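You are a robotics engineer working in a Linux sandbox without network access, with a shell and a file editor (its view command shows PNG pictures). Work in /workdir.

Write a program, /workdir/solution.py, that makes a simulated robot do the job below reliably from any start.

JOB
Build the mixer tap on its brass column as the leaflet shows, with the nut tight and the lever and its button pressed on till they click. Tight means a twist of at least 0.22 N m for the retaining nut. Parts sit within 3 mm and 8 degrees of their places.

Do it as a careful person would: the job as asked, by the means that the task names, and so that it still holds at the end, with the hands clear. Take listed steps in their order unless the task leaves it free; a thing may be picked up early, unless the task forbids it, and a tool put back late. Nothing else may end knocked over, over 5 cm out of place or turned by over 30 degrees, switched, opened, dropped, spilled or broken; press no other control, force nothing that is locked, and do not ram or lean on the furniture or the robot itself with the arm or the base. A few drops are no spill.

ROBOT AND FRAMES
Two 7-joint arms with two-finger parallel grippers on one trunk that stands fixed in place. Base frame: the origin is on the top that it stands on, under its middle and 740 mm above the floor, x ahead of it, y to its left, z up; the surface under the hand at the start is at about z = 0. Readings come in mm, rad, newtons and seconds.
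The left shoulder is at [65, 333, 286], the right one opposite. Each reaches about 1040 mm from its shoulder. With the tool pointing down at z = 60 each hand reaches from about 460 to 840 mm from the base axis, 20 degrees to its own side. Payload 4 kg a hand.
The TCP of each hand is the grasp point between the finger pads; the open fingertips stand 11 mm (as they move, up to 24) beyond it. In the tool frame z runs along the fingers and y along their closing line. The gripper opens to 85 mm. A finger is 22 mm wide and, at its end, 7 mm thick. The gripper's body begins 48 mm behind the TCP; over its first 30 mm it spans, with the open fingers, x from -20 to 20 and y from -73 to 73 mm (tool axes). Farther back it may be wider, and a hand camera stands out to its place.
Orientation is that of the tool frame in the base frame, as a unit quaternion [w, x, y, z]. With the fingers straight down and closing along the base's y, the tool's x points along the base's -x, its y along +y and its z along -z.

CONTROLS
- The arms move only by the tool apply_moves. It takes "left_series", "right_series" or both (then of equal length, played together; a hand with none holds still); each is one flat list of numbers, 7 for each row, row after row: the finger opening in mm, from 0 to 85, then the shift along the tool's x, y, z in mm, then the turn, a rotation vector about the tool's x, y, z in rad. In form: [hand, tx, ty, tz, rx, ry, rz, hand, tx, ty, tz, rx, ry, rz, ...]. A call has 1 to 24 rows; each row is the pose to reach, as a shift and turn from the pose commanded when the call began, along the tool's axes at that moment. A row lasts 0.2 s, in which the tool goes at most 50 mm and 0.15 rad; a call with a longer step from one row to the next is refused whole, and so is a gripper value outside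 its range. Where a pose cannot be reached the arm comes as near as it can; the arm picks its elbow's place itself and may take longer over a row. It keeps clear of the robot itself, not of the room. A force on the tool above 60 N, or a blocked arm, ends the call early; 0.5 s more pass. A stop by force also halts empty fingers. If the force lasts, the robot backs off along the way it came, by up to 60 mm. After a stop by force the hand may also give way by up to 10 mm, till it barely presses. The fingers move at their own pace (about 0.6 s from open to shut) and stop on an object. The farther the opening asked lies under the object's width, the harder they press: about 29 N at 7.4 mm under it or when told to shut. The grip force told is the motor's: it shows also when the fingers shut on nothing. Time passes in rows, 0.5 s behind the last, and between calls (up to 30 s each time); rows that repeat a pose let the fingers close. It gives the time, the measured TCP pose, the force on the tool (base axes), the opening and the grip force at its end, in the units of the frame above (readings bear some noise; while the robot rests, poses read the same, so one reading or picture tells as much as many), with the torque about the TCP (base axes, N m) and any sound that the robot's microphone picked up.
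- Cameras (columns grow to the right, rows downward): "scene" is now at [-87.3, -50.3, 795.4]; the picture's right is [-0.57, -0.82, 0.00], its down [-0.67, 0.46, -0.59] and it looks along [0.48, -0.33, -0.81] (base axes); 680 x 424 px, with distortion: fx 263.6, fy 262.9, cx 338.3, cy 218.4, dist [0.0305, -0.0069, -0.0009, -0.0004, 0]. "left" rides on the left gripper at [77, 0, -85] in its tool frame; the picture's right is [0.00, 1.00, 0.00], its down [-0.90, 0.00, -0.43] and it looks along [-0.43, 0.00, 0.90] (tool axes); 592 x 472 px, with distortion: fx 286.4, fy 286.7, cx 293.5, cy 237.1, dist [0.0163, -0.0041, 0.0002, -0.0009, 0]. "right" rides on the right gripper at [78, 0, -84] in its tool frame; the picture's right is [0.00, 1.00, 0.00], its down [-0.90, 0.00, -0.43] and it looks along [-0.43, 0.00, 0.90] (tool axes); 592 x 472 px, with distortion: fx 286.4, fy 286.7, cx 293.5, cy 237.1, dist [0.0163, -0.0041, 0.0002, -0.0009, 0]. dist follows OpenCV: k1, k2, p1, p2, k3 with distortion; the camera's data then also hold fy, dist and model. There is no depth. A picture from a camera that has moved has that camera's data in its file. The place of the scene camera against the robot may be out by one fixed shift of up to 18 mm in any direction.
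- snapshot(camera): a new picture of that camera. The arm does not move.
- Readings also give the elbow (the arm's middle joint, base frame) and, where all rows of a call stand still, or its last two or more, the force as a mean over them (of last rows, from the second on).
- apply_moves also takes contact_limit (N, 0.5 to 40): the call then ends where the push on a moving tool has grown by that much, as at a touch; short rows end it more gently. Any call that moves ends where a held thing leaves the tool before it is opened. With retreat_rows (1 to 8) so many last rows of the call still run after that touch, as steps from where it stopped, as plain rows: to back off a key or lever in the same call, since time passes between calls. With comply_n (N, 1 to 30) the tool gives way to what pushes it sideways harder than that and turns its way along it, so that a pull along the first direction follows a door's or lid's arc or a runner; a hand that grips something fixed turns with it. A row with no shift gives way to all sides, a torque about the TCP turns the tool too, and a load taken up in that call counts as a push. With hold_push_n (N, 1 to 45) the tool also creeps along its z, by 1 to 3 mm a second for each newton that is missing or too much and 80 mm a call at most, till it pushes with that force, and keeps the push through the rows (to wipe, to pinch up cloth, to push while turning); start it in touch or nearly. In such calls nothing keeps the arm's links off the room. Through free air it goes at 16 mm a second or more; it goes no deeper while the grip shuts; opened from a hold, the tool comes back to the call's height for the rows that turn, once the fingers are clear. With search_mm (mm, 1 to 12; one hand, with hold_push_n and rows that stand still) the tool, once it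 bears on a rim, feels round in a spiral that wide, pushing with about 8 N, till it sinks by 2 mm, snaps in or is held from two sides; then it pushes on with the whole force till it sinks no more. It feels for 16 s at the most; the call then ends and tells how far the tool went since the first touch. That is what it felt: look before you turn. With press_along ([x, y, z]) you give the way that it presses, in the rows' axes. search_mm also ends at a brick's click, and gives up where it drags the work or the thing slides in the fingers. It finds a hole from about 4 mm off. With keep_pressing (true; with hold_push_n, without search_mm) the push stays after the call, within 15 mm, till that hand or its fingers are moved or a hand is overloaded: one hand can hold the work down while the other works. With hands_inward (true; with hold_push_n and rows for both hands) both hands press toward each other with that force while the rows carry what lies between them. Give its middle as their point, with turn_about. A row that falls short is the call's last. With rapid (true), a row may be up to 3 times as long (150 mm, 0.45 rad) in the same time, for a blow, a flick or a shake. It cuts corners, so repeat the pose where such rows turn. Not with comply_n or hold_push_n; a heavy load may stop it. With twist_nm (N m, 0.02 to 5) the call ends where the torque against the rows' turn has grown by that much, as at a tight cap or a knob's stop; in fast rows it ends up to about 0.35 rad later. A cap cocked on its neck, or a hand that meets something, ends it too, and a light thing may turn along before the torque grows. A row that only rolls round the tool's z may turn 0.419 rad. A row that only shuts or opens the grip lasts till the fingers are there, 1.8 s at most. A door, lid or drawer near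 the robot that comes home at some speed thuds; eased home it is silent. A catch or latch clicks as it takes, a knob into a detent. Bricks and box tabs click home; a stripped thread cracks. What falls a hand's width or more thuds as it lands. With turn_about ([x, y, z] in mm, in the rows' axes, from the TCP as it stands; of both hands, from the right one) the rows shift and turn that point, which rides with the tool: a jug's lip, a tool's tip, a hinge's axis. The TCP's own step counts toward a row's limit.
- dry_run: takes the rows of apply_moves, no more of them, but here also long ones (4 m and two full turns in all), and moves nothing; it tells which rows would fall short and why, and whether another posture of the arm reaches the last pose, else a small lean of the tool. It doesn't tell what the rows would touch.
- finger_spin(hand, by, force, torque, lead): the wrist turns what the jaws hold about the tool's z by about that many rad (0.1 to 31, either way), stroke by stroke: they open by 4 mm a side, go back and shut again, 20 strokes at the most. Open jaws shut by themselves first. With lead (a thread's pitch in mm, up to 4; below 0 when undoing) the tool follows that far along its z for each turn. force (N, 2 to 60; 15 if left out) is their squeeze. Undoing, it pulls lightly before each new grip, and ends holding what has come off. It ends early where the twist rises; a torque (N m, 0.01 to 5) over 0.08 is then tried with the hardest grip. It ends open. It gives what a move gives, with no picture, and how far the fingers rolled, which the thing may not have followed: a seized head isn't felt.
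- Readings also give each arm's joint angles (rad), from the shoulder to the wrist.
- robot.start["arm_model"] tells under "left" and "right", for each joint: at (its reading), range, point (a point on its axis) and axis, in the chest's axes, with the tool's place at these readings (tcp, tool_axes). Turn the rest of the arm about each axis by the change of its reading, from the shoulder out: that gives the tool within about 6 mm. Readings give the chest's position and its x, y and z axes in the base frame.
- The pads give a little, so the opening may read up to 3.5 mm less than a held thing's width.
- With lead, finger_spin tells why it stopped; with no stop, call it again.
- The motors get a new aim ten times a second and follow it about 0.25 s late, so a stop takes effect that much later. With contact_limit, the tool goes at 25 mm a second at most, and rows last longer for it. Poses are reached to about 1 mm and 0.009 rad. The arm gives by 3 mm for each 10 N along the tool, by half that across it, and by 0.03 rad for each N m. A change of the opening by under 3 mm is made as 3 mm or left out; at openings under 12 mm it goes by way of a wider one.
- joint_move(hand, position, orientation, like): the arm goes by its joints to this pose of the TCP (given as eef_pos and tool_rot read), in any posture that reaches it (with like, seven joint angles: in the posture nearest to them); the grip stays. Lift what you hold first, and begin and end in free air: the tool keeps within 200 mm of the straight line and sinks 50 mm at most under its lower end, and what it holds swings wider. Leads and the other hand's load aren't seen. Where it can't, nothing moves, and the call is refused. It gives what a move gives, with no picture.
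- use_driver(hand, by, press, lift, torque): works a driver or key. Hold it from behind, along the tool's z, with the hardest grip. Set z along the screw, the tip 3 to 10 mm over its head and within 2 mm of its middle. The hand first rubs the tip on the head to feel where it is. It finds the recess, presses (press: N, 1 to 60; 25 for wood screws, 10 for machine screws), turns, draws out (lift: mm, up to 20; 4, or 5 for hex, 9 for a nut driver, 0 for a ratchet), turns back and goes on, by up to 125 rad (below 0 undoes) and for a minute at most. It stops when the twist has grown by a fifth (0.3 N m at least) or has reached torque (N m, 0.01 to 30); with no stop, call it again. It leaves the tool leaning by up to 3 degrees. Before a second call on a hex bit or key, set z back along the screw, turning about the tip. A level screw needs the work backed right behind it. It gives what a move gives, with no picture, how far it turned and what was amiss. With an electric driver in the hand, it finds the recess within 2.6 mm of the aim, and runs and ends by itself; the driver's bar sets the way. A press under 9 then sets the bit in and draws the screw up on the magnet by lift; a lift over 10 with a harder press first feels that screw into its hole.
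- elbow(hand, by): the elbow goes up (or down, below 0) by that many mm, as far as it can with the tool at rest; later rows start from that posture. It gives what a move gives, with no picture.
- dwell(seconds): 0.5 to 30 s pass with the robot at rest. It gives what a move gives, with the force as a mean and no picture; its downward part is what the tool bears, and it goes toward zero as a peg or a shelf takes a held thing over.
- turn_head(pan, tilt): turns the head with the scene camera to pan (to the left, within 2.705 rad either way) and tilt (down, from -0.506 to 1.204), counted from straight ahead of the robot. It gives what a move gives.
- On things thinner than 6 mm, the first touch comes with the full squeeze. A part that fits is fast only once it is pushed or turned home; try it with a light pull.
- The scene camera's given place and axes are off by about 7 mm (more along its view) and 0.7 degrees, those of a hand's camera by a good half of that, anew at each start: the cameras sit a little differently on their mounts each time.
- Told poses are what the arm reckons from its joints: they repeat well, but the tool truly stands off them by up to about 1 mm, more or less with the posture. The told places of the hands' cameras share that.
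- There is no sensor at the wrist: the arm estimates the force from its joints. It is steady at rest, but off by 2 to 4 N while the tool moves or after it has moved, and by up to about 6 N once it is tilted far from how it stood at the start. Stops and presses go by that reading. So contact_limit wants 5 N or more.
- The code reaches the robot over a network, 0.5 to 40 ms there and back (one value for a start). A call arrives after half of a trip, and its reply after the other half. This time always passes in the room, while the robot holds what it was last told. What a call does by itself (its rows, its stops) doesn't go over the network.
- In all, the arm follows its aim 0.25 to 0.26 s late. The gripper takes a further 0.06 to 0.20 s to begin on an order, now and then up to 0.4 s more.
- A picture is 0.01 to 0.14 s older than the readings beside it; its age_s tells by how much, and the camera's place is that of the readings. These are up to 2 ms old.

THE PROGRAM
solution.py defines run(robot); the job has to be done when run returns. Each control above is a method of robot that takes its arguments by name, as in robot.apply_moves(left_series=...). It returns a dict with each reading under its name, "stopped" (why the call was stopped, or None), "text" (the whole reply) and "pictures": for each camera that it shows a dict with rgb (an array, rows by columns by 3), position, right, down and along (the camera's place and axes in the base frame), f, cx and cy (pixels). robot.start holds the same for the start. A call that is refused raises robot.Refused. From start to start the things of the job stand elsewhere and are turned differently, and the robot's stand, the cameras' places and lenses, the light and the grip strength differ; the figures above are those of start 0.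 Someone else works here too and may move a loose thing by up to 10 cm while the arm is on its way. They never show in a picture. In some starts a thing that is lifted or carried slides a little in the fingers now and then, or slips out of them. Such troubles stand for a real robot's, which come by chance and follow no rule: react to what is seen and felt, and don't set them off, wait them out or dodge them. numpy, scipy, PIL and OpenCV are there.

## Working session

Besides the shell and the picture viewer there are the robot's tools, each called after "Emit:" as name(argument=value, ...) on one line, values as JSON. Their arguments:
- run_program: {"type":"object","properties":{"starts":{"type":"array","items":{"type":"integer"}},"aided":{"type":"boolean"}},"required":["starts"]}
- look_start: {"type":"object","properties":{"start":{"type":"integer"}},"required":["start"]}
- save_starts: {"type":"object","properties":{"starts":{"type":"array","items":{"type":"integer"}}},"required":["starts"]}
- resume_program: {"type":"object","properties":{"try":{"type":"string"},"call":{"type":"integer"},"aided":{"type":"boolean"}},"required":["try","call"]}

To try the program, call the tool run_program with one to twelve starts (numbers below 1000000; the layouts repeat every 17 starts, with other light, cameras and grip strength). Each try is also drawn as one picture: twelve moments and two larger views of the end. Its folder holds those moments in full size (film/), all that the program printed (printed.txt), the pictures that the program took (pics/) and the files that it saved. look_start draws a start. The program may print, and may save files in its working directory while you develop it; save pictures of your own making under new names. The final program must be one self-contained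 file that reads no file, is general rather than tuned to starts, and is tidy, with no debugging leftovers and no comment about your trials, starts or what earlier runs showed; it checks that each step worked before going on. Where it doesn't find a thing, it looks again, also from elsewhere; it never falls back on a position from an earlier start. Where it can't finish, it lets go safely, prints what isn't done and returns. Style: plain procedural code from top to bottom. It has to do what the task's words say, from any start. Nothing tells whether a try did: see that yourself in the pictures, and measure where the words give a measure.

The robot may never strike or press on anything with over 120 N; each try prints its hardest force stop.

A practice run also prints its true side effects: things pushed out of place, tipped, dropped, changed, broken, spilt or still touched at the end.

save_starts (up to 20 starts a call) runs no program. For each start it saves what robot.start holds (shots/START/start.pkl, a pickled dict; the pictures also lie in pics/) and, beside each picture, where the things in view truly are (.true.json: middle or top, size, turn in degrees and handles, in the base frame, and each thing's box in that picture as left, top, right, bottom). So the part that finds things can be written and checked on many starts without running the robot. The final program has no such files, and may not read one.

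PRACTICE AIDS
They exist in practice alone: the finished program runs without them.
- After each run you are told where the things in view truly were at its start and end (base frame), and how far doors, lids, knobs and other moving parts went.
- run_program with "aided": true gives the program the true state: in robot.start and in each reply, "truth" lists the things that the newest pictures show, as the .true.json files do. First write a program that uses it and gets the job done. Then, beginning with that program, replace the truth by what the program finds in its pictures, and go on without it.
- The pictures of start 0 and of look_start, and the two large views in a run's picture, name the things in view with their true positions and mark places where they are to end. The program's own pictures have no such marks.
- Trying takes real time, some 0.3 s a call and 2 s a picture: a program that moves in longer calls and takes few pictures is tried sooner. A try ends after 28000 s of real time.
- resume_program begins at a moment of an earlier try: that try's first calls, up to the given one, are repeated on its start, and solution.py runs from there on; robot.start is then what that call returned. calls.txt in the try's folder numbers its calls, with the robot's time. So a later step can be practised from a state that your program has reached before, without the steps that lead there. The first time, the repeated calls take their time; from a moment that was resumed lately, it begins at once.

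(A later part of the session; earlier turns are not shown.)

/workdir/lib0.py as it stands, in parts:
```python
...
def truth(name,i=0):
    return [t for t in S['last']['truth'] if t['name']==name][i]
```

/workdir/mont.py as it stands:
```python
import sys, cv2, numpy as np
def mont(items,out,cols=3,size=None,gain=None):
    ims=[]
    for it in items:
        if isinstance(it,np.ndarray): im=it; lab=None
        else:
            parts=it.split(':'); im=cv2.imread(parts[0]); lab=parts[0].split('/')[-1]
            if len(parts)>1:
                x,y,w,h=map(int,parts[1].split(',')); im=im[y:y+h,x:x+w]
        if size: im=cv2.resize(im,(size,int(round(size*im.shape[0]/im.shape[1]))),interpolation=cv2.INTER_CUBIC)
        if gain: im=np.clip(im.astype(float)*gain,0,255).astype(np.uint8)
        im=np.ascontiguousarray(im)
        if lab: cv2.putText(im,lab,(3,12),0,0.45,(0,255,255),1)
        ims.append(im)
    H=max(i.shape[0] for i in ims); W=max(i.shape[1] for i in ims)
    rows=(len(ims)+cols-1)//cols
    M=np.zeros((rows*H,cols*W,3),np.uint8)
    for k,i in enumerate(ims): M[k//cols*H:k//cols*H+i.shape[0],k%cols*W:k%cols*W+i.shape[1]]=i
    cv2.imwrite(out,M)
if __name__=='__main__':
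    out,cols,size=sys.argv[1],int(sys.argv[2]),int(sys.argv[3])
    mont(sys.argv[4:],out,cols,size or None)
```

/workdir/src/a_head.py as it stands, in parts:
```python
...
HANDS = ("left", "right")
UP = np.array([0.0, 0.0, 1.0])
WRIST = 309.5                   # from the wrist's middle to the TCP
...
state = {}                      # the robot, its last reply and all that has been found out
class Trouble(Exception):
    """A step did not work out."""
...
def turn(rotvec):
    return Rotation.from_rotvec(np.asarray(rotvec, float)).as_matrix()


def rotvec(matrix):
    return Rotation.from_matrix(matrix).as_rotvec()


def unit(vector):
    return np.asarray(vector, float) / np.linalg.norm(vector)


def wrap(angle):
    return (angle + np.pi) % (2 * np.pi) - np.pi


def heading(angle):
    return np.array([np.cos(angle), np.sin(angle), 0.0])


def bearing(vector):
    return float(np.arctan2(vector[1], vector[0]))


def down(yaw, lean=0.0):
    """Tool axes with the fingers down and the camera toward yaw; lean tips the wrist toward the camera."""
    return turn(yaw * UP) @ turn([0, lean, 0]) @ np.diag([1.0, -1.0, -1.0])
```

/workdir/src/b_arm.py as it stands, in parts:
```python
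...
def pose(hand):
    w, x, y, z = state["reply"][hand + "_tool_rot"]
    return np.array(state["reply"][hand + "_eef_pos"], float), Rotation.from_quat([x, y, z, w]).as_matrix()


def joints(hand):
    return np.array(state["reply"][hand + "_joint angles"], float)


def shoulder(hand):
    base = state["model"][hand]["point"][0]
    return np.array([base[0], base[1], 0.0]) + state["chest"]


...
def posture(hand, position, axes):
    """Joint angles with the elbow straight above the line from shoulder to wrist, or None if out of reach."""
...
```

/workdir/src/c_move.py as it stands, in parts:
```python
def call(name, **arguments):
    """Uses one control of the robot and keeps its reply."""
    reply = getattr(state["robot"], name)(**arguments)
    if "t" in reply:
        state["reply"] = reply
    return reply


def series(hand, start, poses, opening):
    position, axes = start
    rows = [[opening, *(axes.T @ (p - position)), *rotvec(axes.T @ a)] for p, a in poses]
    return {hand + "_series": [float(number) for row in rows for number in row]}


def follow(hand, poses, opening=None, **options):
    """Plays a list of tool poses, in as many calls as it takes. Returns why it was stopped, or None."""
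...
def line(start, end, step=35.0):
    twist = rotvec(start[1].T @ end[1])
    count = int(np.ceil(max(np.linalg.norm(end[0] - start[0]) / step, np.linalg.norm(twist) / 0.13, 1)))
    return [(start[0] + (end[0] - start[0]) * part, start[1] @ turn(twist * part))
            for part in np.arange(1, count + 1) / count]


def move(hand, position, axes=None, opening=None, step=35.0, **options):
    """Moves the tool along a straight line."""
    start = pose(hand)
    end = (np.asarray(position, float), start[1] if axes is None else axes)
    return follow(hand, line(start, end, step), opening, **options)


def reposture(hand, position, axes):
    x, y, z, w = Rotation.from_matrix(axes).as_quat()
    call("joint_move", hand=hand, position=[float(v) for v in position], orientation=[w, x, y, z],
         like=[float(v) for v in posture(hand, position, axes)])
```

```bash
cd /workdir; cat >> src/c_move.py <<'EOF'

def polar(hand, position, axes):
    """A pose as wrist place (from the shoulder), roll against the arm's plane, and the remaining lean."""
    reach = position - WRIST * axes[:, 2] - shoulder(hand)
    lean = np.cross(-UP, axes[:, 2])
    lean = lean * np.arccos(np.clip(-axes[2, 2], -1, 1)) / max(np.linalg.norm(lean), 1e-9)
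    yaw = bearing((turn(-lean) @ axes)[:, 0])
    return reach, wrap(yaw - bearing(reach)), turn(-yaw * UP) @ lean


def swing(hand, start, end):
    """Poses from start to end that keep the wrist off the shoulder and the last joint off its stop."""
    (reach0, roll0, lean0), (reach1, roll1, lean1) = polar(hand, *start), polar(hand, *end)
    if np.linalg.norm(start[0] - pose(hand)[0]) < 400 and abs(roll0) > 2.2:
        told = joints(hand)[6] * (1 if hand == "right" else -1)
        roll0 = told + wrap(roll0 - told) if abs(told) > 1.6 else roll0
    radius0, radius1 = np.hypot(*reach0[:2]), np.hypot(*reach1[:2])
    dense = []
    for part in np.linspace(0, 1, 300):
        azimuth = bearing(reach0) + part * (bearing(reach1) - bearing(reach0))
        chord = reach0 + part * (reach1 - reach0)
        radius = max(chord @ heading(azimuth), min(radius0 + part * (radius1 - radius0), 300))
        yaw = azimuth + roll0 + part * (roll1 - roll0)
        axes = turn(yaw * UP) @ turn(lean0 + part * (lean1 - lean0)) @ down(0)
        dense.append((shoulder(hand) + radius * heading(azimuth) + chord[2] * UP + WRIST * axes[:, 2], axes))
    poses, last = [], dense[0]
    for here in dense[1:-1]:
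        if np.linalg.norm(here[0] - last[0]) > 32 or np.linalg.norm(rotvec(last[1].T @ here[1])) > 0.115:
            poses.append(here)
            last = here
    return poses + [end]


def route(hand, start, end, height):
    """Up to the given height, across, and down to the end."""
    over_start = (start[0] + UP * max(height - start[0][2], 0), start[1])
    over_end = (end[0] + UP * max(height - end[0][2], 0), end[1])
    return line(start, over_start) + swing(hand, over_start, over_end) + line(over_end, end)


def travel(hand, position, axes, height, opening=None):
    stop = follow(hand, route(hand, pose(hand), (np.asarray(position, float), axes), height), opening)
    if stop:
        raise Trouble("the %s arm was stopped on its way: %s" % (hand, stop))


def home(hand):
    position = shoulder(hand) * [1, 1, 0] + [300, 0, 330]
    travel(hand, position, down(0), 300)

EOF
cat > src/d_cam.py <<'EOF'

# ---------------------------------------------------------------- cameras

def as_view(camera, picture):
    """A picture with all that is needed to measure in it."""
    return {"camera": camera, "rgb": np.asarray(picture["rgb"]),
            "told": (np.array(picture["position"], float),
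                     np.column_stack([picture["right"], picture["down"], picture["along"]])),
            "lens": np.array([[picture["f"], 0, picture["cx"]], [0, picture["fy"], picture["cy"]], [0, 0, 1.0]]),
            "dist": np.array(picture["dist"], float)}


def look(camera):
    reply = call("snapshot", camera=camera)
    view = as_view(camera, reply["pictures"][camera])
    if camera in HANDS:
        view["tool"], view["width"] = pose(camera), state["reply"][camera + "_width"]
    return view


def camera_pose(view, mount=None):
    """The told place and axes of the camera, corrected by how it sits on its mount."""
    mount = state["mount"][view["camera"]] if mount is None else mount
    position, axes = view["told"]
    return position + axes @ mount[:3], axes @ turn(mount[3:])


def project(view, points, mount=None):
    position, axes = camera_pose(view, mount)
    local = (np.asarray(points, float) - position) @ axes
    depth = np.maximum(local[..., 2], 1e-3)
    x, y = np.clip(local[..., 0] / depth, -2, 2), np.clip(local[..., 1] / depth, -2, 2)
    k1, k2, p1, p2 = view["dist"][:4]
    r2 = x * x + y * y
    gain = 1 + k1 * r2 + k2 * r2 * r2
    u = x * gain + 2 * p1 * x * y + p2 * (r2 + 2 * x * x)
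    v = y * gain + 2 * p2 * x * y + p1 * (r2 + 2 * y * y)
    lens = view["lens"]
    return np.stack([lens[0, 0] * u + lens[0, 2], lens[1, 1] * v + lens[1, 2]], axis=-1)


def on_plane(view, pixels, height):
    """Where the rays through these pixels meet a level plane."""
    position, axes = camera_pose(view)
    flat = cv2.undistortPoints(np.array(pixels, float).reshape(-1, 1, 2), view["lens"], view["dist"])[:, 0]
    rays = np.column_stack([flat, np.ones(len(flat))]) @ axes.T
    return position + rays * ((height - position[2]) / np.minimum(rays[:, 2], -1e-3))[:, None]


def sample(image, pixels):
    """The image's values between its pixels; zero outside it."""
    shape = pixels.shape[:-1]
    flat = pixels.reshape(-1, 2).astype(np.float32)
    padded = np.concatenate([flat, np.zeros((-len(flat) % 512, 2), np.float32)]).reshape(-1, 512, 2)
    values = cv2.remap(image, padded, None, cv2.INTER_LINEAR)
    return values.reshape((-1,) + image.shape[2:])[:len(flat)].reshape(shape + image.shape[2:])

EOF
cat > src/t2.py <<'EOF'
import pickle
def find_plate0(view):
    rgb=cv2.GaussianBlur(view['rgb'].astype(np.float32),(0,0),0.7)+4
    r,g,b=np.log(rgb).transpose(2,0,1)
    blobs=[]
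    for m in ((r-g>0.8)&(g-b<0.5),(b-r>0.35)&(b-g>0.15)):
        n,_,st,c=cv2.connectedComponentsWithStats(m.astype(np.uint8))
        blobs.append(on_plane(view,c[1:],20) if n>1 else [])
    best=None
    for R in blobs[0]:
        for B in blobs[1]:
            e=abs(np.linalg.norm(R-B)-105)+20*abs(wrap(bearing(R-B)-np.pi/2))+abs((R+B)[0]/2-385)/10
            if best is None or e<best[0]: best=(e,(R+B)/2)
    return best
def eye(hand,target,dist,off=0.2,prefer=0.0,avoid=None):
    best=None
    v=unit(np.array([-0.4306,0,0.9026])-off*np.array([-0.9026,0,-0.4306]))
    az=bearing(target-shoulder(hand))
    for roll in np.arange(-2.4,2.5,0.4):
        for lean in (0,0.2,-0.2,0.4,-0.4):
            R=down(az+roll,lean); c=target-R@v*dist; p=c-R@np.array([77,0,-85.])
            if posture(hand,p,R) is None or np.hypot(*(p-shoulder(hand))[:2])<140 or np.hypot(*p[:2])<170: continue
            if c[0]>540 or c[1]<state['col'][1]-500: continue
            cost=abs(roll-prefer)+3*abs(lean)
            if best is None or cost<best[0]: best=(cost,p,R)
    return best
def run(robot):
    state.update(robot=robot,reply=robot.start,model=robot.start['arm_model'],chest=np.array(robot.start['chest position']),opening={'left':85.,'right':85.},mount={c:np.zeros(6) for c in ('left','right','scene')})
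    np.set_printoptions(precision=2,suppress=True)
    log=[]; truth={}
    def tr():
        seen={}
        for t in state['reply'].get('truth',[]):
            seen.setdefault(t['name'],[]).append(t)
        for k,v in seen.items():
            if len(v)>=len(truth.get(k,[])): truth[k]=v
    def shot(c,tag):
        v=look(c); v['tag']=tag; tr(); v['truth']=state['reply'].get('truth'); v['q']=joints(c) if c in HANDS else None; log.append(v); return v
    tr()
    for c,p in robot.start['pictures'].items():
        v=as_view(c,p); v['tag']='start'; log.append(v)
        if c in HANDS: v['tool']=pose(c); v['width']=85
    e,col=find_plate0(as_view('scene',robot.start['pictures']['scene'])); state['col']=col
    print('col',col,e)
    for h in ('right','left'):
        home(h); 
    for h in HANDS: shot(h,'home')
    shot('scene','home')
    for h in ('right','left'):
        if np.hypot(*(col-shoulder(h))[:2])>620: continue
        other='left' if h=='right' else 'right'
        az=bearing(col-shoulder(h))
        rolls=sorted([float(np.clip(wrap(y-az),-2.75,2.75)) for y in (0,np.pi/2,np.pi,-np.pi/2)])
        if h=='left': rolls=rolls
        try:
            for roll in rolls:
                travel(h,[col[0],col[1],200],down(az+roll),200); call('dwell',seconds=0.5); shot(h,'cal')
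            for z,lean,dx in ((135,0,0),(150,0.45,-30),(150,-0.3,-60)):
                travel(h,[col[0]+dx,col[1],z],down(0,lean),130); call('dwell',seconds=0.5); shot(h,'cal')
            home(h)
        except Trouble as t: print(t)
    for h in ('right','left'):
        for dy in (-420,-140,140,420):
            y=col[1]+dy
            if (h=='right')!=(y<0 or col[1]<-300): continue
            R=down(0,0.1); p=np.array([440,y,410])-R@np.array([77,0,-85.])
            if posture(h,p,R) is None: print('no survey',h,p); continue
            travel(h,p,R,300); shot(h,'survey')
        home(h)
    things=[(k,t) for k,v in truth.items() for t in v if k.split()[0] not in('filter','stained','leaflet') and k!='spout rest']
    print(len(things),'things')
    for h in ('right','left'):
        for k,t in sorted(things,key=lambda a:a[1]['centre'][1]):
            c=np.array(t['centre'],float)
            if (h=='right')!=(c[1]<0 or col[1]<-300): continue
            for prefer in ((0,) if k not in('swivel spout','mixer cartridge') else (-1.2,1.2)):
                b=eye(h,c,(240 if k=='swivel spout' else 200),prefer=prefer)
                if b is None: print('no eye',k,c); continue
                try: travel(h,b[1],b[2],150)
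                except Trouble as e: print(k,e)
                err=np.linalg.norm(pose(h)[0]-b[1])
                if err>3: print('short',k,b[1],err,joints(h))
                shot(h,k)
        home(h)
    for v in log: v['rgb']=cv2.imencode('.png',v['rgb'])[1]
    pickle.dump(dict(log=log,truth=truth,col=col,model=state['model'],chest=state['chest']),open('data.pkl','wb'))
EOF
cat src/a_head.py src/b_arm.py src/c_move.py src/d_cam.py src/t2.py > solution.py
```

```text
(no output)
```

Emit:
run_program(starts=[0,1], aided=true)

```text
start 0: the program ran to its end; ended at 116 s after 69 calls; force stops 0; side effects: none; picture: runs/007_start0/film.png
truly, at the start (base frame, mm): foot ring middle [283.0, -115.0, 6.0], turned 139.0 degrees; glide ring middle [156.0, -399.0, 4.0], turned -130.0 degrees; swivel spout middle [353.0, -198.0, 25.0], turned 74.0 degrees; glide ring middle [253.0, -441.0, 4.0], turned -71.0 degrees; mixer cartridge middle [533.0, -773.0, 35.0], turned 7.0 degrees; limiter ring middle [493.0, -98.0, 5.0], turned 160.0 degrees; cover dome middle [291.0, -746.0, 22.0], turned -31.0 degrees; retaining nut middle [325.0, -609.0, 15.0], turned 25.0 degrees; tap lever middle [282.0, -306.0, 17.0], turned -179.0 degrees; cover button middle [386.0, -538.0, 8.0], turned 96.0 degrees; spout rest middle [382.0, -153.0, 23.0], turned 4.0 degrees; leaflet middle [619.0, -385.0, 133.0], turned -90.0 degrees; filter cartridge middle [285.0, 185.0, 48.0], turned 25.0 degrees
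truly, at the end (base frame, mm): foot ring middle [283.0, -115.0, 6.0], turned 139.0 degrees; glide ring middle [156.0, -399.0, 4.0], turned -130.0 degrees; swivel spout middle [353.0, -198.0, 25.0], turned 74.0 degrees; glide ring middle [253.0, -441.0, 4.0], turned -71.0 degrees; mixer cartridge middle [533.0, -773.0, 35.0], turned 7.0 degrees; limiter ring middle [493.0, -98.0, 5.0], turned 160.0 degrees; cover dome middle [291.0, -746.0, 22.0], turned -31.0 degrees; retaining nut middle [325.0, -609.0, 15.0], turned 25.0 degrees; tap lever middle [282.0, -306.0, 17.0], turned -179.0 degrees; cover button middle [386.0, -538.0, 8.0], turned 96.0 degrees; filter housing middle [395.0, 447.0, 93.0], turned -90.0 degrees; stained cartridge middle [395.0, 447.0, 82.0], turned -10.0 degrees; filter cartridge middle [355.0, 255.0, 48.0], turned 50.0 degrees; filter housing middle [395.0, 542.0, 93.0], turned -90.0 degrees; filter cartridge middle [255.0, 275.0, 48.0], turned 0.0 degrees; filter cartridge middle [285.0, 185.0, 48.0], turned 25.0 degrees
col [ 448.73 -277.32   20.  ] 274.3528111179215
10 things

start 1: the program ran to its end; ended at 165 s after 97 calls; force stops 0; side effects: none; picture: runs/007_start1/film.png
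truly, at the start (base frame, mm): foot ring middle [173.0, 206.0, 6.0], turned -77.0 degrees; glide ring middle [183.0, 355.0, 4.0], turned 84.0 degrees; swivel spout middle [163.0, 144.0, 28.0], turned 63.0 degrees; glide ring middle [373.0, -121.0, 4.0], turned -27.0 degrees; mixer cartridge middle [255.0, -192.0, 35.0], turned 142.0 degrees; limiter ring middle [-25.0, 363.0, 5.0], turned -24.0 degrees; cover dome middle [137.0, 20.0, 22.0], turned -13.0 degrees; retaining nut middle [258.0, 2.0, 15.0], turned 153.0 degrees; tap lever middle [215.0, -97.0, 17.0], turned -110.0 degrees; cover button middle [393.0, 4.0, 8.0], turned 38.0 degrees; leaflet middle [562.0, 103.0, 133.0], turned -92.0 degrees; spout rest middle [345.0, 387.0, 23.0], turned 0.0 degrees
truly, at the end (base frame, mm): foot ring middle [173.0, 206.0, 6.0], turned -77.0 degrees; glide ring middle [183.0, 355.0, 4.0], turned 84.0 degrees; swivel spout middle [163.0, 144.0, 28.0], turned 63.0 degrees; glide ring middle [373.0, -121.0, 4.0], turned -27.0 degrees; mixer cartridge middle [255.0, -192.0, 35.0], turned 142.0 degrees; limiter ring middle [-25.0, 363.0, 5.0], turned -24.0 degrees; cover dome middle [137.0, 20.0, 22.0], turned -13.0 degrees; retaining nut middle [258.0, 2.0, 15.0], turned 153.0 degrees; tap lever middle [215.0, -97.0, 17.0], turned -110.0 degrees; cover button middle [393.0, 4.0, 8.0], turned 38.0 degrees; spout rest middle [345.0, 387.0, 23.0], turned 0.0 degrees; leaflet middle [562.0, 103.0, 133.0], turned -92.0 degrees
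col [-56.32 190.55  20.  ] 283.1276784477937
10 things
short limiter ring [-55.28 424.06  94.41] 300.92768725951214 [-3.06 -0.72 -1.54  2.32 -0.85  1.15  0.07]
```

```bash
ls -la /workdir/runs/*start0 /workdir/runs/
```

```text
/workdir/runs/:
total 32
drwxr-xr-x 8 agent agent 4096 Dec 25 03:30 .
drwxr-xr-x 8 agent agent 4096 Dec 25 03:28 ..
drwxr-xr-x 4 agent agent 4096 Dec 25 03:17 002_start4
drwxr-xr-x 4 agent agent 4096 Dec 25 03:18 003_start4
drwxr-xr-x 4 agent agent 4096 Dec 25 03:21 004_start4
drwxr-xr-x 4 agent agent 4096 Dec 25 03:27 006_start4
drwxr-xr-x 4 agent agent 4096 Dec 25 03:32 007_start0
drwxr-xr-x 4 agent agent 4096 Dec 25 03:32 007_start1

/workdir/runs/007_start0:
total 11076
drwxr-xr-x 4 agent agent    4096 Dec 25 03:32 .
drwxr-xr-x 8 agent agent    4096 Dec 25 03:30 ..
-rw-r--r-- 1 agent agent    1398 Jan  1  1970 calls.txt
-rw-r--r-- 1 agent agent 9875053 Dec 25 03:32 data.pkl
drwxr-xr-x 2 agent agent    4096 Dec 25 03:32 film
-rw-r--r-- 1 agent agent 1424382 Jan  1  1970 film.png
drwxr-xr-x 2 agent agent    4096 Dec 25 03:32 pics
-rw-r--r-- 1 agent agent      58 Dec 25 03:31 printed.txt
-rw-r--r-- 1 agent agent   15079 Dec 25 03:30 solution.py
```

```bash
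cd /workdir; cat > dev.py <<'EOF'
import pickle,json,glob,time,sys
for f in sorted(glob.glob('/workdir/src/[a-s]_*.py')): exec(compile(open(f).read(),f,'exec'))
from mont import mont
np.set_printoptions(precision=2,suppress=True,linewidth=200)
def fresh():
    state.update(mount={c:np.zeros(6) for c in ('left','right','scene')})
fresh()
def load(f):
    d=pickle.load(open(f,'rb'))
    for v in d['log']: v['rgb']=cv2.imdecode(v['rgb'],1)
    state.update(model=d['model'],chest=d['chest'])
    return d
def bgr(v): return np.ascontiguousarray(v['rgb'][:,:,::-1])
EOF
cat > t_col.py <<'EOF'
exec(open('dev.py').read())
for s in list(range(17))+[17,18,20,34]:
    d=pickle.load(open(f'shots/{s}/start.pkl','rb'))
    out=[]
    for c in ('scene','left','right'):
        v=as_view(c,d['pictures'][c])
        X,Y=np.meshgrid(np.arange(-40,500,6.),np.arange(-1100,700,6.))
        px=project(v,np.stack([X,Y,0*X],-1)).reshape(-1,2)
        h,w=v['rgb'].shape[:2]; ok=(px[:,0]>1)&(px[:,0]<w-2)&(px[:,1]>1)&(px[:,1]<(h-2 if c=='scene' else 280))
        L=np.log(sample(cv2.GaussianBlur(v['rgb'].astype(np.float32),(0,0),1),px[ok])+4)
        g=L[:,1]-0.5*(L[:,0]+L[:,2])
        sel=g>np.percentile(g,40)
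        m=np.median(L[sel],0)
        out.append(f"{np.exp(m).round()} a {np.percentile(L[sel,0]-L[sel,1],[10,50,90])} b {np.percentile(L[sel,2]-L[sel,1],[10,50,90])}")
    print(s,' | '.join(out[1:]))
EOF
python3 t_col.py; python3 - <<'EOF'
exec(open('/workdir/dev.py').read())
d=load('/workdir/runs/007_start0/data.pkl')
print([v['tag'] for v in d['log']])
mont([bgr(v) for v in d['log'] if v['tag'] in('survey','swivel spout')],'/workdir/v/a.png',3)
EOF
```

```text
0 [126. 135. 105.] a [-0.12 -0.11  0.31] b [-0.74 -0.25 -0.23] | [105. 115.  83.] a [-0.13 -0.11  0.08] b [-0.73 -0.32 -0.29]
1 [81. 93. 60.] a [-0.21 -0.16  0.32] b [-0.95 -0.41 -0.36] | [ 88. 109.  78.] a [-0.26 -0.23 -0.14] b [-0.59 -0.32 -0.27]
2 [ 83. 112.  96.] a [-0.35 -0.29 -0.23] b [-0.35 -0.14 -0.13] | [ 93. 121. 105.] a [-0.3  -0.27 -0.24] b [-0.23 -0.14 -0.12]
3 [144. 171. 142.] a [-0.18 -0.17 -0.15] b [-0.26 -0.18 -0.17] | [110. 127.  98.] a [-0.17 -0.15 -0.13] b [-0.33 -0.26 -0.23]
4 [72. 86. 69.] a [-0.27 -0.19 -0.15] b [-0.42 -0.22 -0.18] | [73. 94. 79.] a [-0.28 -0.26 -0.2 ] b [-0.44 -0.18 -0.16]
5 [107. 116.  83.] a [-0.15 -0.13  0.3 ] b [-0.8  -0.33 -0.29] | [100. 111.  76.] a [-0.16 -0.11 -0.07] b [-0.48 -0.38 -0.36]
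6 [88. 97. 71.] a [-0.2  -0.16  0.31] b [-0.76 -0.27 -0.23] | [ 85. 102.  78.] a [-0.22 -0.2   0.12] b [-0.69 -0.25 -0.21]
7 [166. 187. 155.] a [-0.13 -0.12 -0.1 ] b [-0.23 -0.18 -0.17] | [119. 137. 108.] a [-0.16 -0.14  0.  ] b [-0.49 -0.23 -0.2 ]
8 [131. 152. 126.] a [-0.16 -0.15 -0.14] b [-0.26 -0.18 -0.17] | [116. 135. 106.] a [-0.18 -0.16 -0.14] b [-0.32 -0.24 -0.22]
9 [67. 87. 71.] a [-0.39 -0.28 -0.23] b [-0.49 -0.19 -0.14] | [77. 99. 85.] a [-0.28 -0.26 -0.21] b [-0.24 -0.16 -0.12]
10 [123. 144. 123.] a [-0.19 -0.17 -0.15] b [-0.26 -0.16 -0.14] | [103. 125. 106.] a [-0.23 -0.18 -0.15] b [-0.21 -0.17 -0.15]
11 [109. 128. 108.] a [-0.24 -0.2  -0.1 ] b [-0.37 -0.16 -0.15] | [ 88. 107.  90.] a [-0.21 -0.19 -0.16] b [-0.2  -0.16 -0.14]
12 [130. 150. 115.] a [-0.23 -0.17 -0.16] b [-0.38 -0.26 -0.24] | [103. 120.  86.] a [-0.17 -0.15 -0.11] b [-0.42 -0.33 -0.27]
13 [117. 118.  84.] a [-0.05 -0.04  0.33] b [-0.78 -0.33 -0.31] | [116. 130.  93.] a [-0.15 -0.13  0.27] b [-0.77 -0.33 -0.29]
14 [164. 175. 137.] a [-0.07 -0.06 -0.05] b [-0.26 -0.24 -0.23] | [131. 146. 109.] a [-0.12 -0.1  -0.09] b [-0.34 -0.29 -0.26]
15 [108. 115.  82.] a [-0.14 -0.12  0.33] b [-0.85 -0.33 -0.3 ] | [ 95. 102.  68.] a [-0.11 -0.07 -0.04] b [-0.48 -0.39 -0.35]
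16 [ 85. 110.  88.] a [-0.32 -0.27 -0.23] b [-0.33 -0.22 -0.19] | [ 79. 104.  84.] a [-0.32 -0.27 -0.23] b [-0.27 -0.21 -0.19]
17 [107. 124. 104.] a [-0.19 -0.16 -0.06] b [-0.62 -0.18 -0.16] | [ 99. 117.  91.] a [-0.19 -0.17 -0.15] b [-0.3  -0.25 -0.22]
18 [120. 142. 122.] a [-0.21 -0.17 -0.15] b [-0.21 -0.15 -0.13] | [122. 145. 126.] a [-0.2  -0.18 -0.15] b [-0.18 -0.14 -0.13]
20 [166. 201. 174.] a [-0.21 -0.19 -0.18] b [-0.23 -0.15 -0.14] | [134. 162. 135.] a [-0.22 -0.19 -0.18] b [-0.21 -0.18 -0.16]
34 [152. 171. 140.] a [-0.14 -0.13 -0.11] b [-0.3  -0.19 -0.18] | [108. 125.  99.] a [-0.18 -0.15 -0.13] b [-0.31 -0.23 -0.2 ]
['start', 'start', 'start', 'home', 'home', 'home', 'cal', 'cal', 'cal', 'cal', 'cal', 'cal', 'cal', 'survey', 'survey', 'survey', 'survey', 'mixer cartridge', 'mixer cartridge', 'cover dome', 'retaining nut', 'cover button', 'glide ring', 'glide ring', 'tap lever', 'swivel spout', 'swivel spout', 'foot ring', 'limiter ring']
```

View /workdir/v/a.png

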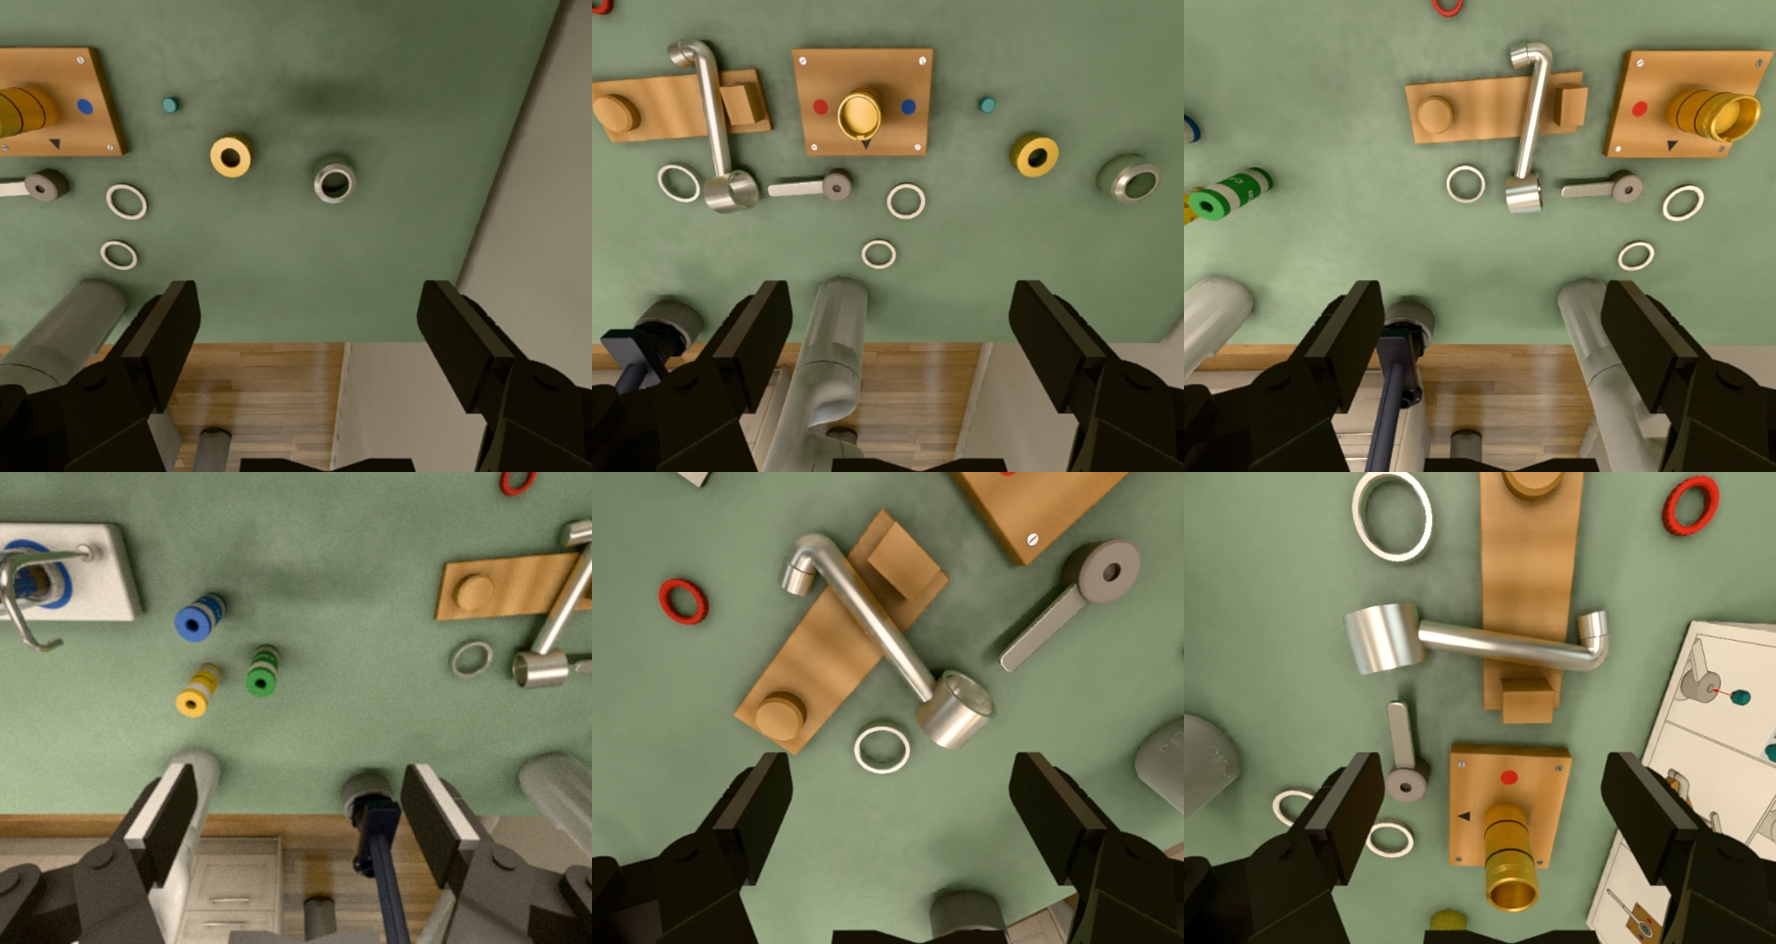

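```bash
cd /workdir; cat >> src/d_cam.py <<'EOF'

def in_sight(view, points):
    """Which points lie inside the picture and are not behind the hand's own fingers."""
    position, axes = camera_pose(view)
    pixels = project(view, points)
    rows, columns = view["rgb"].shape[:2]
    u, v = pixels[..., 0], pixels[..., 1]
    inside = (u > 2) & (u < columns - 3) & (v > 2) & (v < rows - 3) & ((points - position) @ axes[:, 2] > 20)
    if view["camera"] in HANDS:
        between = np.abs(u - view["lens"][0, 2]) < view.get("width", 85) - 5
        inside &= (v < 272) | (between & (v < 410))
    return inside


def ground(x_range, y_range, pitch, height):
    xs, ys = np.meshgrid(np.arange(*x_range, pitch), np.arange(*y_range, pitch), indexing="ij")
    return np.stack([xs, ys, np.full(xs.shape, float(height))], axis=-1)


def colours(view):
    """Per pixel: brightness, redness and blueness, as logarithms against the green of the bench."""
    if "colours" not in view:
        logs = np.log(cv2.GaussianBlur(view["rgb"].astype(np.float32), (0, 0), 0.7) + 6)
        tint = np.dstack([logs.mean(axis=2), logs[..., 0] - logs[..., 1], logs[..., 2] - logs[..., 1]])
        points = ground((-60, 560), (-1200, 800), 5, 0).reshape(-1, 3)
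        seen = sample(cv2.blur(tint, (3, 3)), project(view, points[in_sight(view, points)]))
        seen = seen[(seen[:, 1] + seen[:, 2] < -0.16) & (seen[:, 1] < 0.15) & (seen[:, 2] < 0.05)
                    & (seen[:, 1] > -0.5) & (seen[:, 2] > -0.6)]
        bench = state.get("bench", {}).get(view["camera"], np.array([4.7, -0.17, -0.23]))
        if len(seen) > 400:
            counts, reds, blues = np.histogram2d(seen[:, 1], seen[:, 2], 65, [[-0.5, 0.15], [-0.6, 0.05]])
            i, j = np.unravel_index(cv2.GaussianBlur(counts, (0, 0), 2).argmax(), counts.shape)
            bench = np.median(seen[np.hypot(seen[:, 1] - reds[i], seen[:, 2] - blues[j]) < 0.06], axis=0)
            state.setdefault("bench", {})[view["camera"]] = bench
        view["colours"] = tint - bench.astype(np.float32)
    return view["colours"]


def peaks(score, spacing, least):
    """Indices of the local maxima above a least value, the best first."""
    tops = cv2.dilate(score, np.ones((2 * spacing + 1,) * 2, np.uint8))
    found = np.argwhere((score >= tops) & (score > least))
    return [tuple(index) for index in found[np.argsort(-score[tuple(found.T)])]]

EOF
cat > src/f_plate.py <<'EOF'

# ---------------------------------------------------------------- the plate with the column

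PLATE_TOP, DOT_SPAN = 20.0, 52.5


def spot_plate(view):
    """Score, middle and yaw of the best pair of a red and a blue dot on wood in this picture."""
    points = ground((150, 620), (-1000, 700), 2.5, PLATE_TOP)
    flat = sample(colours(view), project(view, points)) * in_sight(view, points)[..., None]
    spots = cv2.GaussianBlur(flat, (0, 0), 1.6) - cv2.medianBlur(cv2.GaussianBlur(flat, (0, 0), 5), 5)
    reds = peaks(spots[..., 1] * (spots[..., 2] > -0.03), 4, 0.08)[:15]
    blues = peaks(spots[..., 2] * (spots[..., 1] < 0), 4, 0.15)[:15]
    best = (0.0, None, None)
    for red in reds:
        for blue in blues:
            across = points[red] - points[blue]
            if abs(np.linalg.norm(across) - 2 * DOT_SPAN) > 9:
                continue
            middle, yaw = (points[red] + points[blue]) / 2, wrap(bearing(across) - np.pi / 2)
            beside = [middle + turn(yaw * UP) @ [x, y, 0] for x in (-30, 30) for y in (-66, -52, 52, 66)]
            tint = sample(colours(view), project(view, np.array(beside)))
            wood = np.mean((tint[:, 1] > 0.25) & (tint[:, 2] < -0.15))
            score = wood ** 3 * min(spots[red][1] * 2, spots[blue][2]) * (wood > 0.6)
            if score > best[0]:
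                best = (score, middle, yaw)
    return best

EOF
cat > t_pl.py <<'EOF'
exec(open('dev.py').read())
for s in list(range(17))+[17,18,20,34]:
    d=pickle.load(open(f'shots/{s}/start.pkl','rb'))
    out=[]; t=time.time()
    for c in ('scene','left','right'):
        v=as_view(c,d['pictures'][c]); sc,m,y=spot_plate(v)
        out.append(f"{sc:.2f} {m} {np.degrees(y):.0f}" if sc else '-')
    print(s,' | '.join(out),round(time.time()-t,2))
EOF
python3 t_pl.py
```

```text
0 0.41 [ 397.5 -400.    20. ] -3 | 0.45 [ 387.5  -378.75   20.  ] 6 | 0.05 [ 380.   -406.25   20.  ] -147 0.1
1 0.13 [363.75  97.5   20.  ] 162 | 0.07 [357.5   93.75  20.  ] -180 | 0.12 [301.25  23.75  20.  ] 139 0.09
2 0.60 [ 397.5 -122.5   20. ] -3 | 0.79 [ 387.5 -137.5   20. ] 0 | 0.15 [ 366.25 -166.25   20.  ] -167 0.1
3 0.61 [ 415. -505.   20.] -3 | - | - 0.09
4 0.65 [406.25 -36.25  20.  ] -1 | 0.94 [385.   -33.75  20.  ] 0 | - 0.1
5 0.40 [ 400. -455.   20.] -3 | 0.05 [ 377.5 -405.    20. ] 45 | 0.04 [ 323.75 -467.5    20.  ] -155 0.1
6 0.45 [396.25  75.    20.  ] -4 | - | 0.79 [387.5   56.25  20.  ] 0 0.1
7 0.58 [408.75  47.5   20.  ] -1 | - | 0.07 [360.   168.75  20.  ] -5 0.1
8 0.58 [ 388.75 -447.5    20.  ] -1 | 0.04 [ 405.   -286.25   20.  ] -14 | - 0.1
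9 0.53 [ 405.   -558.75   20.  ] -3 | - | 0.07 [ 438.75 -552.5    20.  ] -179 0.09
10 0.62 [ 405.   -413.75   20.  ] 0 | 0.26 [ 371.25 -377.5    20.  ] -1 | - 0.09
11 0.55 [392.5  70.   20. ] 0 | 0.31 [387.5  67.5  20. ] 0 | - 0.09
12 0.67 [388.75 -25.    20.  ] -1 | 0.69 [390.   -31.25  20.  ] 0 | 0.06 [413.75 -62.5   20.  ] -157 0.09
13 0.32 [ 412.5 -455.    20. ] -5 | 0.08 [ 418.75 -311.25   20.  ] -9 | 0.09 [ 391.25 -457.5    20.  ] -179 0.09
14 0.64 [ 391.25 -540.     20.  ] -1 | - | - 0.09
15 0.41 [ 401.25 -407.5    20.  ] -4 | 0.04 [ 411.25 -260.     20.  ] -9 | - 0.09
16 0.67 [403.75 -35.    20.  ] -4 | 0.80 [385.   -33.75  20.  ] 0 | - 0.09
17 0.61 [ 405. -400.   20.] 0 | 0.10 [ 381.25 -393.75   20.  ] -4 | - 0.1
18 0.67 [331.25 113.75  20.  ] 1 | 0.07 [288.75  31.25  20.  ] 116 | 0.06 [365.    88.75  20.  ] -156 0.1
20 0.61 [ 418.75 -496.25   20.  ] -4 | - | 0.67 [ 383.75 -482.5    20.  ] 1 0.1
34 0.61 [ 391.25 -380.     20.  ] -1 | 0.09 [ 375.   -386.25   20.  ] -6 | - 0.1
```

```bash
cd /workdir; cat > src/f_plate.py <<'EOF'

# ---------------------------------------------------------------- the plate with the column

PLATE_TOP, DOT_SPAN = 20.0, 52.5


def spot_plate(view):
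    """Score, middle and yaw of the best red dot, blue dot and dark triangle on wood in this picture."""
    points = ground((150, 620), (-1000, 700), 2.5, PLATE_TOP)
    flat = sample(colours(view), project(view, points)) * in_sight(view, points)[..., None]
    inner = cv2.GaussianBlur(flat, (0, 0), 1.5)
    around = np.array([np.roll(inner, (round(6.4 * np.cos(a)), round(6.4 * np.sin(a))), (0, 1))
                       for a in np.arange(10) * np.pi / 5])
    spots = inner - np.median(around, axis=0)
    wood = (np.median(around[..., 1], axis=0) > 0.25) & (np.median(around[..., 2], axis=0) < -0.15)
    reds = peaks(spots[..., 1] * wood * (spots[..., 2] > 0.05), 4, 0.15)[:20]
    blues = peaks(spots[..., 2] * wood * (spots[..., 1] < -0.15), 4, 0.35)[:20]
    darkness = cv2.dilate(-spots[..., 0] * wood, np.ones((5, 5), np.uint8))
    best = (0.0, None, None)
    for red in reds:
        for blue in blues:
            across = points[red] - points[blue]
            middle, yaw = (points[red] + points[blue]) / 2, wrap(bearing(across) - np.pi / 2)
            if abs(np.linalg.norm(across) - 2 * DOT_SPAN) < 9:
                mark = (middle - 41 * heading(yaw) - points[0, 0])[1::-1] / 2.5
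                score = min(spots[red][1], spots[blue][2] / 2, 2 * float(sample(darkness, mark[None])[0]))
                if score > max(best[0], 0.15):
                    best = (score, middle, yaw)
    return best

EOF
python3 t_pl.py
```

```text
0 0.21 [ 396.25 -400.     20.  ] -4 | - | - 0.23
1 - | 0.16 [353.75 147.5   20.  ] -36 | - 0.2
2 0.15 [ 396.25 -127.5    20.  ] -4 | 0.50 [ 387.5 -137.5   20. ] 0 | - 0.21
3 0.21 [ 415.  -507.5   20. ] -5 | - | - 0.18
4 0.18 [407.5 -37.5  20. ] -5 | 0.55 [385.   -33.75  20.  ] 0 | - 0.21
5 0.16 [ 400.  -457.5   20. ] -5 | - | - 0.21
6 0.24 [397.5   73.75  20.  ] -3 | - | 0.51 [387.5   56.25  20.  ] 0 0.19
7 - | - | - 0.21
8 - | - | - 0.2
9 0.22 [ 403.75 -562.5    20.  ] -1 | - | - 0.2
10 - | - | - 0.2
11 - | - | - 0.21
12 - | 0.43 [390.   -31.25  20.  ] 0 | - 0.21
13 0.15 [ 412.5  -458.75   20.  ] -6 | - | - 0.2
14 0.16 [ 392.5 -542.5   20. ] -6 | - | - 0.19
15 0.22 [ 401.25 -408.75   20.  ] -4 | - | - 0.2
16 0.17 [402.5  -38.75  20.  ] -3 | 0.52 [383.75 -31.25  20.  ] -1 | - 0.21
17 0.26 [ 405.   -401.25   20.  ] -3 | - | - 0.21
18 - | - | - 0.21
20 0.19 [ 417.5 -500.    20. ] -6 | - | 0.43 [ 382.5 -482.5   20. ] 0 0.21
34 - | - | - 0.2
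```

```bash
cd /workdir; cat > src/f_plate.py <<'EOF'

# ---------------------------------------------------------------- the plate with the column

PLATE_TOP, DOT_SPAN = 20.0, 52.5


def shifted(image, x, y, pitch):
    """A map of the bench, read x and y mm farther on."""
    return np.roll(image, (-round(x / pitch), -round(y / pitch)), (0, 1))


def spot_plate(view):
    """Score (up to 3), middle and yaw of the best red dot, blue dot and dark triangle on wood."""
    points = ground((150, 620), (-1000, 700), 2.5, PLATE_TOP)
    flat = sample(colours(view), project(view, points)) * in_sight(view, points)[..., None]
    inner = cv2.GaussianBlur(flat, (0, 0), 1.5)
    around = np.median([shifted(inner, *(16 * heading(a)[:2]), 2.5) for a in np.arange(10) * np.pi / 5], axis=0)
    spots = inner - around
    on_wood = (around[..., 1] > 0.25) & (around[..., 2] < -0.15)
    wood = ((inner[..., 1] > 0.25) & (inner[..., 2] < -0.15)).astype(np.float32)
    marks = [spots[..., 1] / 0.45 * (spots[..., 2] > 0.05), spots[..., 2] / 0.9 * (spots[..., 1] < -0.15),
             -spots[..., 0] / 0.3]
    marks = [cv2.GaussianBlur(cv2.dilate(np.clip(mark * on_wood, 0, 1), np.ones((3, 3), np.uint8)), (0, 0), 0.7)
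             for mark in marks]
    best = (0.0, None, None)
    for yaw in np.radians(np.arange(-180, 180, 3)):
        frame = turn(yaw * UP)[:2, :2]
        score = sum(shifted(mark, *(frame @ at), 2.5)
                    for mark, at in zip(marks, ([0, DOT_SPAN], [0, -DOT_SPAN], [-41, 0])))
        score *= sum(shifted(wood, *(frame @ [x, y]), 2.5) for x in (-28, 28) for y in (-62, -40, 40, 62)) / 8
        if score.max() > best[0]:
            best = (float(score.max()), points[np.unravel_index(score.argmax(), score.shape)], float(yaw))
    return best

EOF
python3 t_pl.py
```

```text
0 2.19 [ 395.  -402.5   20. ] -6 | 1.27 [ 380. -390.   20.] -12 | 2.02 [ 377.5 -380.    20. ] -3 0.35
1 2.22 [347.5 115.   20. ] -6 | 1.42 [332.5 110.   20. ] -12 | 2.00 [335. 115.  20.] 0 0.32
2 2.07 [ 395. -130.   20.] -6 | 3.00 [ 387.5 -140.    20. ] -3 | 2.00 [ 377.5 -137.5   20. ] 0 0.32
3 2.31 [ 412.5 -507.5   20. ] -6 | 0.75 [ 392.5 -370.    20. ] 150 | 0.50 [ 367.5 -530.    20. ] 84 0.31
4 2.26 [405.  -37.5  20. ] -6 | 3.00 [385. -35.  20.] 0 | 2.00 [382.5 -35.   20. ] 3 0.32
5 2.02 [ 397.5 -457.5   20. ] -6 | 0.88 [ 380. -410.   20.] 45 | 0.50 [ 300.  -437.5   20. ] -177 0.31
6 2.51 [395.   72.5  20. ] -6 | 0.75 [382.5 127.5  20. ] 87 | 3.00 [387.5  55.   20. ] -3 0.3
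7 1.81 [407.5  45.   20. ] -3 | 1.25 [425.   77.5  20. ] 48 | 1.70 [380.   62.5  20. ] 6 0.31
8 1.83 [ 387.5 -450.    20. ] -6 | 0.96 [ 430.  -402.5   20. ] 57 | 0.50 [ 305. -435.   20.] -180 0.3
9 2.19 [ 402.5 -562.5   20. ] -6 | 0.49 [ 385.  -212.5   20. ] 150 | 1.50 [ 385. -530.   20.] 0 0.31
10 2.02 [ 405.  -417.5   20. ] -3 | 2.00 [ 372.5 -380.    20. ] 0 | 0.62 [ 327.5 -405.    20. ] -153 0.31
11 1.75 [390.  70.  20.] 0 | 2.00 [387.5  67.5  20. ] 0 | 1.89 [377.5  62.5  20. ] 0 0.31
12 2.08 [387.5 -27.5  20. ] -6 | 2.96 [390.  -32.5  20. ] 0 | 1.94 [385. -40.  20.] 3 0.33
13 2.24 [ 410. -460.   20.] -6 | 0.75 [ 382.5 -377.5   20. ] 87 | 2.00 [ 387.5 -437.5   20. ] 0 0.31
14 2.03 [ 390. -545.   20.] -6 | 0.63 [ 425.  -227.5   20. ] 3 | 0.25 [ 467.5 -707.5   20. ] -165 0.31
15 2.42 [ 397.5 -410.    20. ] -6 | 1.19 [ 382.5 -340.    20. ] -102 | 0.50 [ 375. -490.   20.] -6 0.31
16 2.29 [402.5 -40.   20. ] -6 | 3.00 [385.  -32.5  20. ] 0 | 0.64 [337.5 -95.   20. ] 93 0.32
17 2.31 [ 402.5 -402.5   20. ] -6 | 1.71 [ 387.5 -392.5   20. ] 0 | 0.37 [ 355. -345.   20.] -6 0.32
18 1.96 [330.  112.5  20. ] 0 | 2.39 [335.  107.5  20. ] -3 | 1.99 [335. 110.  20.] 3 0.32
20 2.10 [ 417.5 -502.5   20. ] -6 | 0.75 [ 395. -200.   20.] 144 | 2.94 [ 382.5 -482.5   20. ] 0 0.32
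34 1.94 [ 390. -385.   20.] -6 | 1.69 [ 382.5 -382.5   20. ] 6 | 0.39 [ 365.  -427.5   20. ] 15 0.34
```

```bash
cd /workdir; python3 - <<'EOF'
s=open('src/c_move.py').read()
a=s.index('def travel'); b=s.index('def home')
s=s[:a]+'''def in_reach(hand, poses):
    """Asks the robot whether the arm can follow these poses from where it is."""
    picks = np.unique(np.linspace(0, len(poses) - 1, 24).round().astype(int))
    try:
        reply = call("dry_run", **series(hand, pose(hand), [poses[i] for i in picks], state["opening"][hand]))
    except state["robot"].Refused:
        return False
    return "fall short" not in reply["text"]


def travel(hand, position, axes, height, opening=None):
    """Goes to a pose by way of the given height; by the joints where the tool's own way is not open."""
    end = (np.asarray(position, float), axes)
    poses = route(hand, pose(hand), end, height)
    if not in_reach(hand, poses):
        print('BY JOINTS',hand,joints(hand),end[0]) #DBG
        start = pose(hand)[0]
        move(hand, start + UP * max(height + 30 - start[2], 0))
        over_end = end[0] + UP * max(height + 30 - end[0][2], 0)
        reposture(hand, over_end, axes)
        poses = line(pose(hand), end)
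    stop = follow(hand, poses, opening)
    if stop:
        raise Trouble("the %s arm was stopped on its way: %s" % (hand, stop))


'''+s[b:]
a=s.index('def reposture'); b=s.index('def polar')
s=s[:a]+'''def reposture(hand, position, axes):
    """Goes to a pose by the joints, ending with the elbow up."""
    x, y, z, w = Rotation.from_matrix(axes).as_quat()
    angles = posture(hand, position, axes)
    if angles is None:
        raise Trouble("the %s arm cannot reach %s" % (hand, np.round(position)))
    try:
        call("joint_move", hand=hand, position=[float(v) for v in position], orientation=[w, x, y, z],
             like=[float(v) for v in angles])
    except state["robot"].Refused as refusal:
        raise Trouble("the %s arm found no way: %s" % (hand, refusal))


'''+s[b:]
open('src/c_move.py','w').write(s)
s=open('src/t2.py').read()
s=s.replace("e,col=find_plate0(as_view('scene',robot.start['pictures']['scene'])); state['col']=col","e,col,_=max((spot_plate(as_view(c,p)) for c,p in robot.start['pictures'].items()),key=lambda a:a[0]); state['col']=col")
s=s.replace("for prefer in ((0,) if k not in('swivel spout','mixer cartridge') else (-1.2,1.2)):\n                b=eye(h,c,(240 if k=='swivel spout' else 200),prefer=prefer)","for prefer,dist,off in (((0,210,0.3),(np.random.uniform(-2,2),165,-0.03)) if k not in('swivel spout',) else ((-1.3,250,0.3),(1.3,250,0.15),(0,220,0))):\n                b=eye(h,c,dist,off=off,prefer=prefer)")
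s=s.replace("    for h in HANDS: shot(h,'home')\n","")
s=s.replace("                except Trouble as e: print(k,e)","                except Trouble as e: print(k,e)\n                call('dwell',seconds=0.5)")
s=s.replace("            if c[0]>540 or","            if abs(bearing(p-WRIST*R[:,2]-shoulder(hand)))>2.7 or p[0]>col_x()+130: continue\n            if c[0]>540 or")
s=s.replace("def run(","def col_x(): return state['col'][0]\ndef run(")
open('src/t2.py','w').write(s)
EOF
cat src/[a-s]_*.py src/t2.py > solution.py
```

```text
(no output)
```

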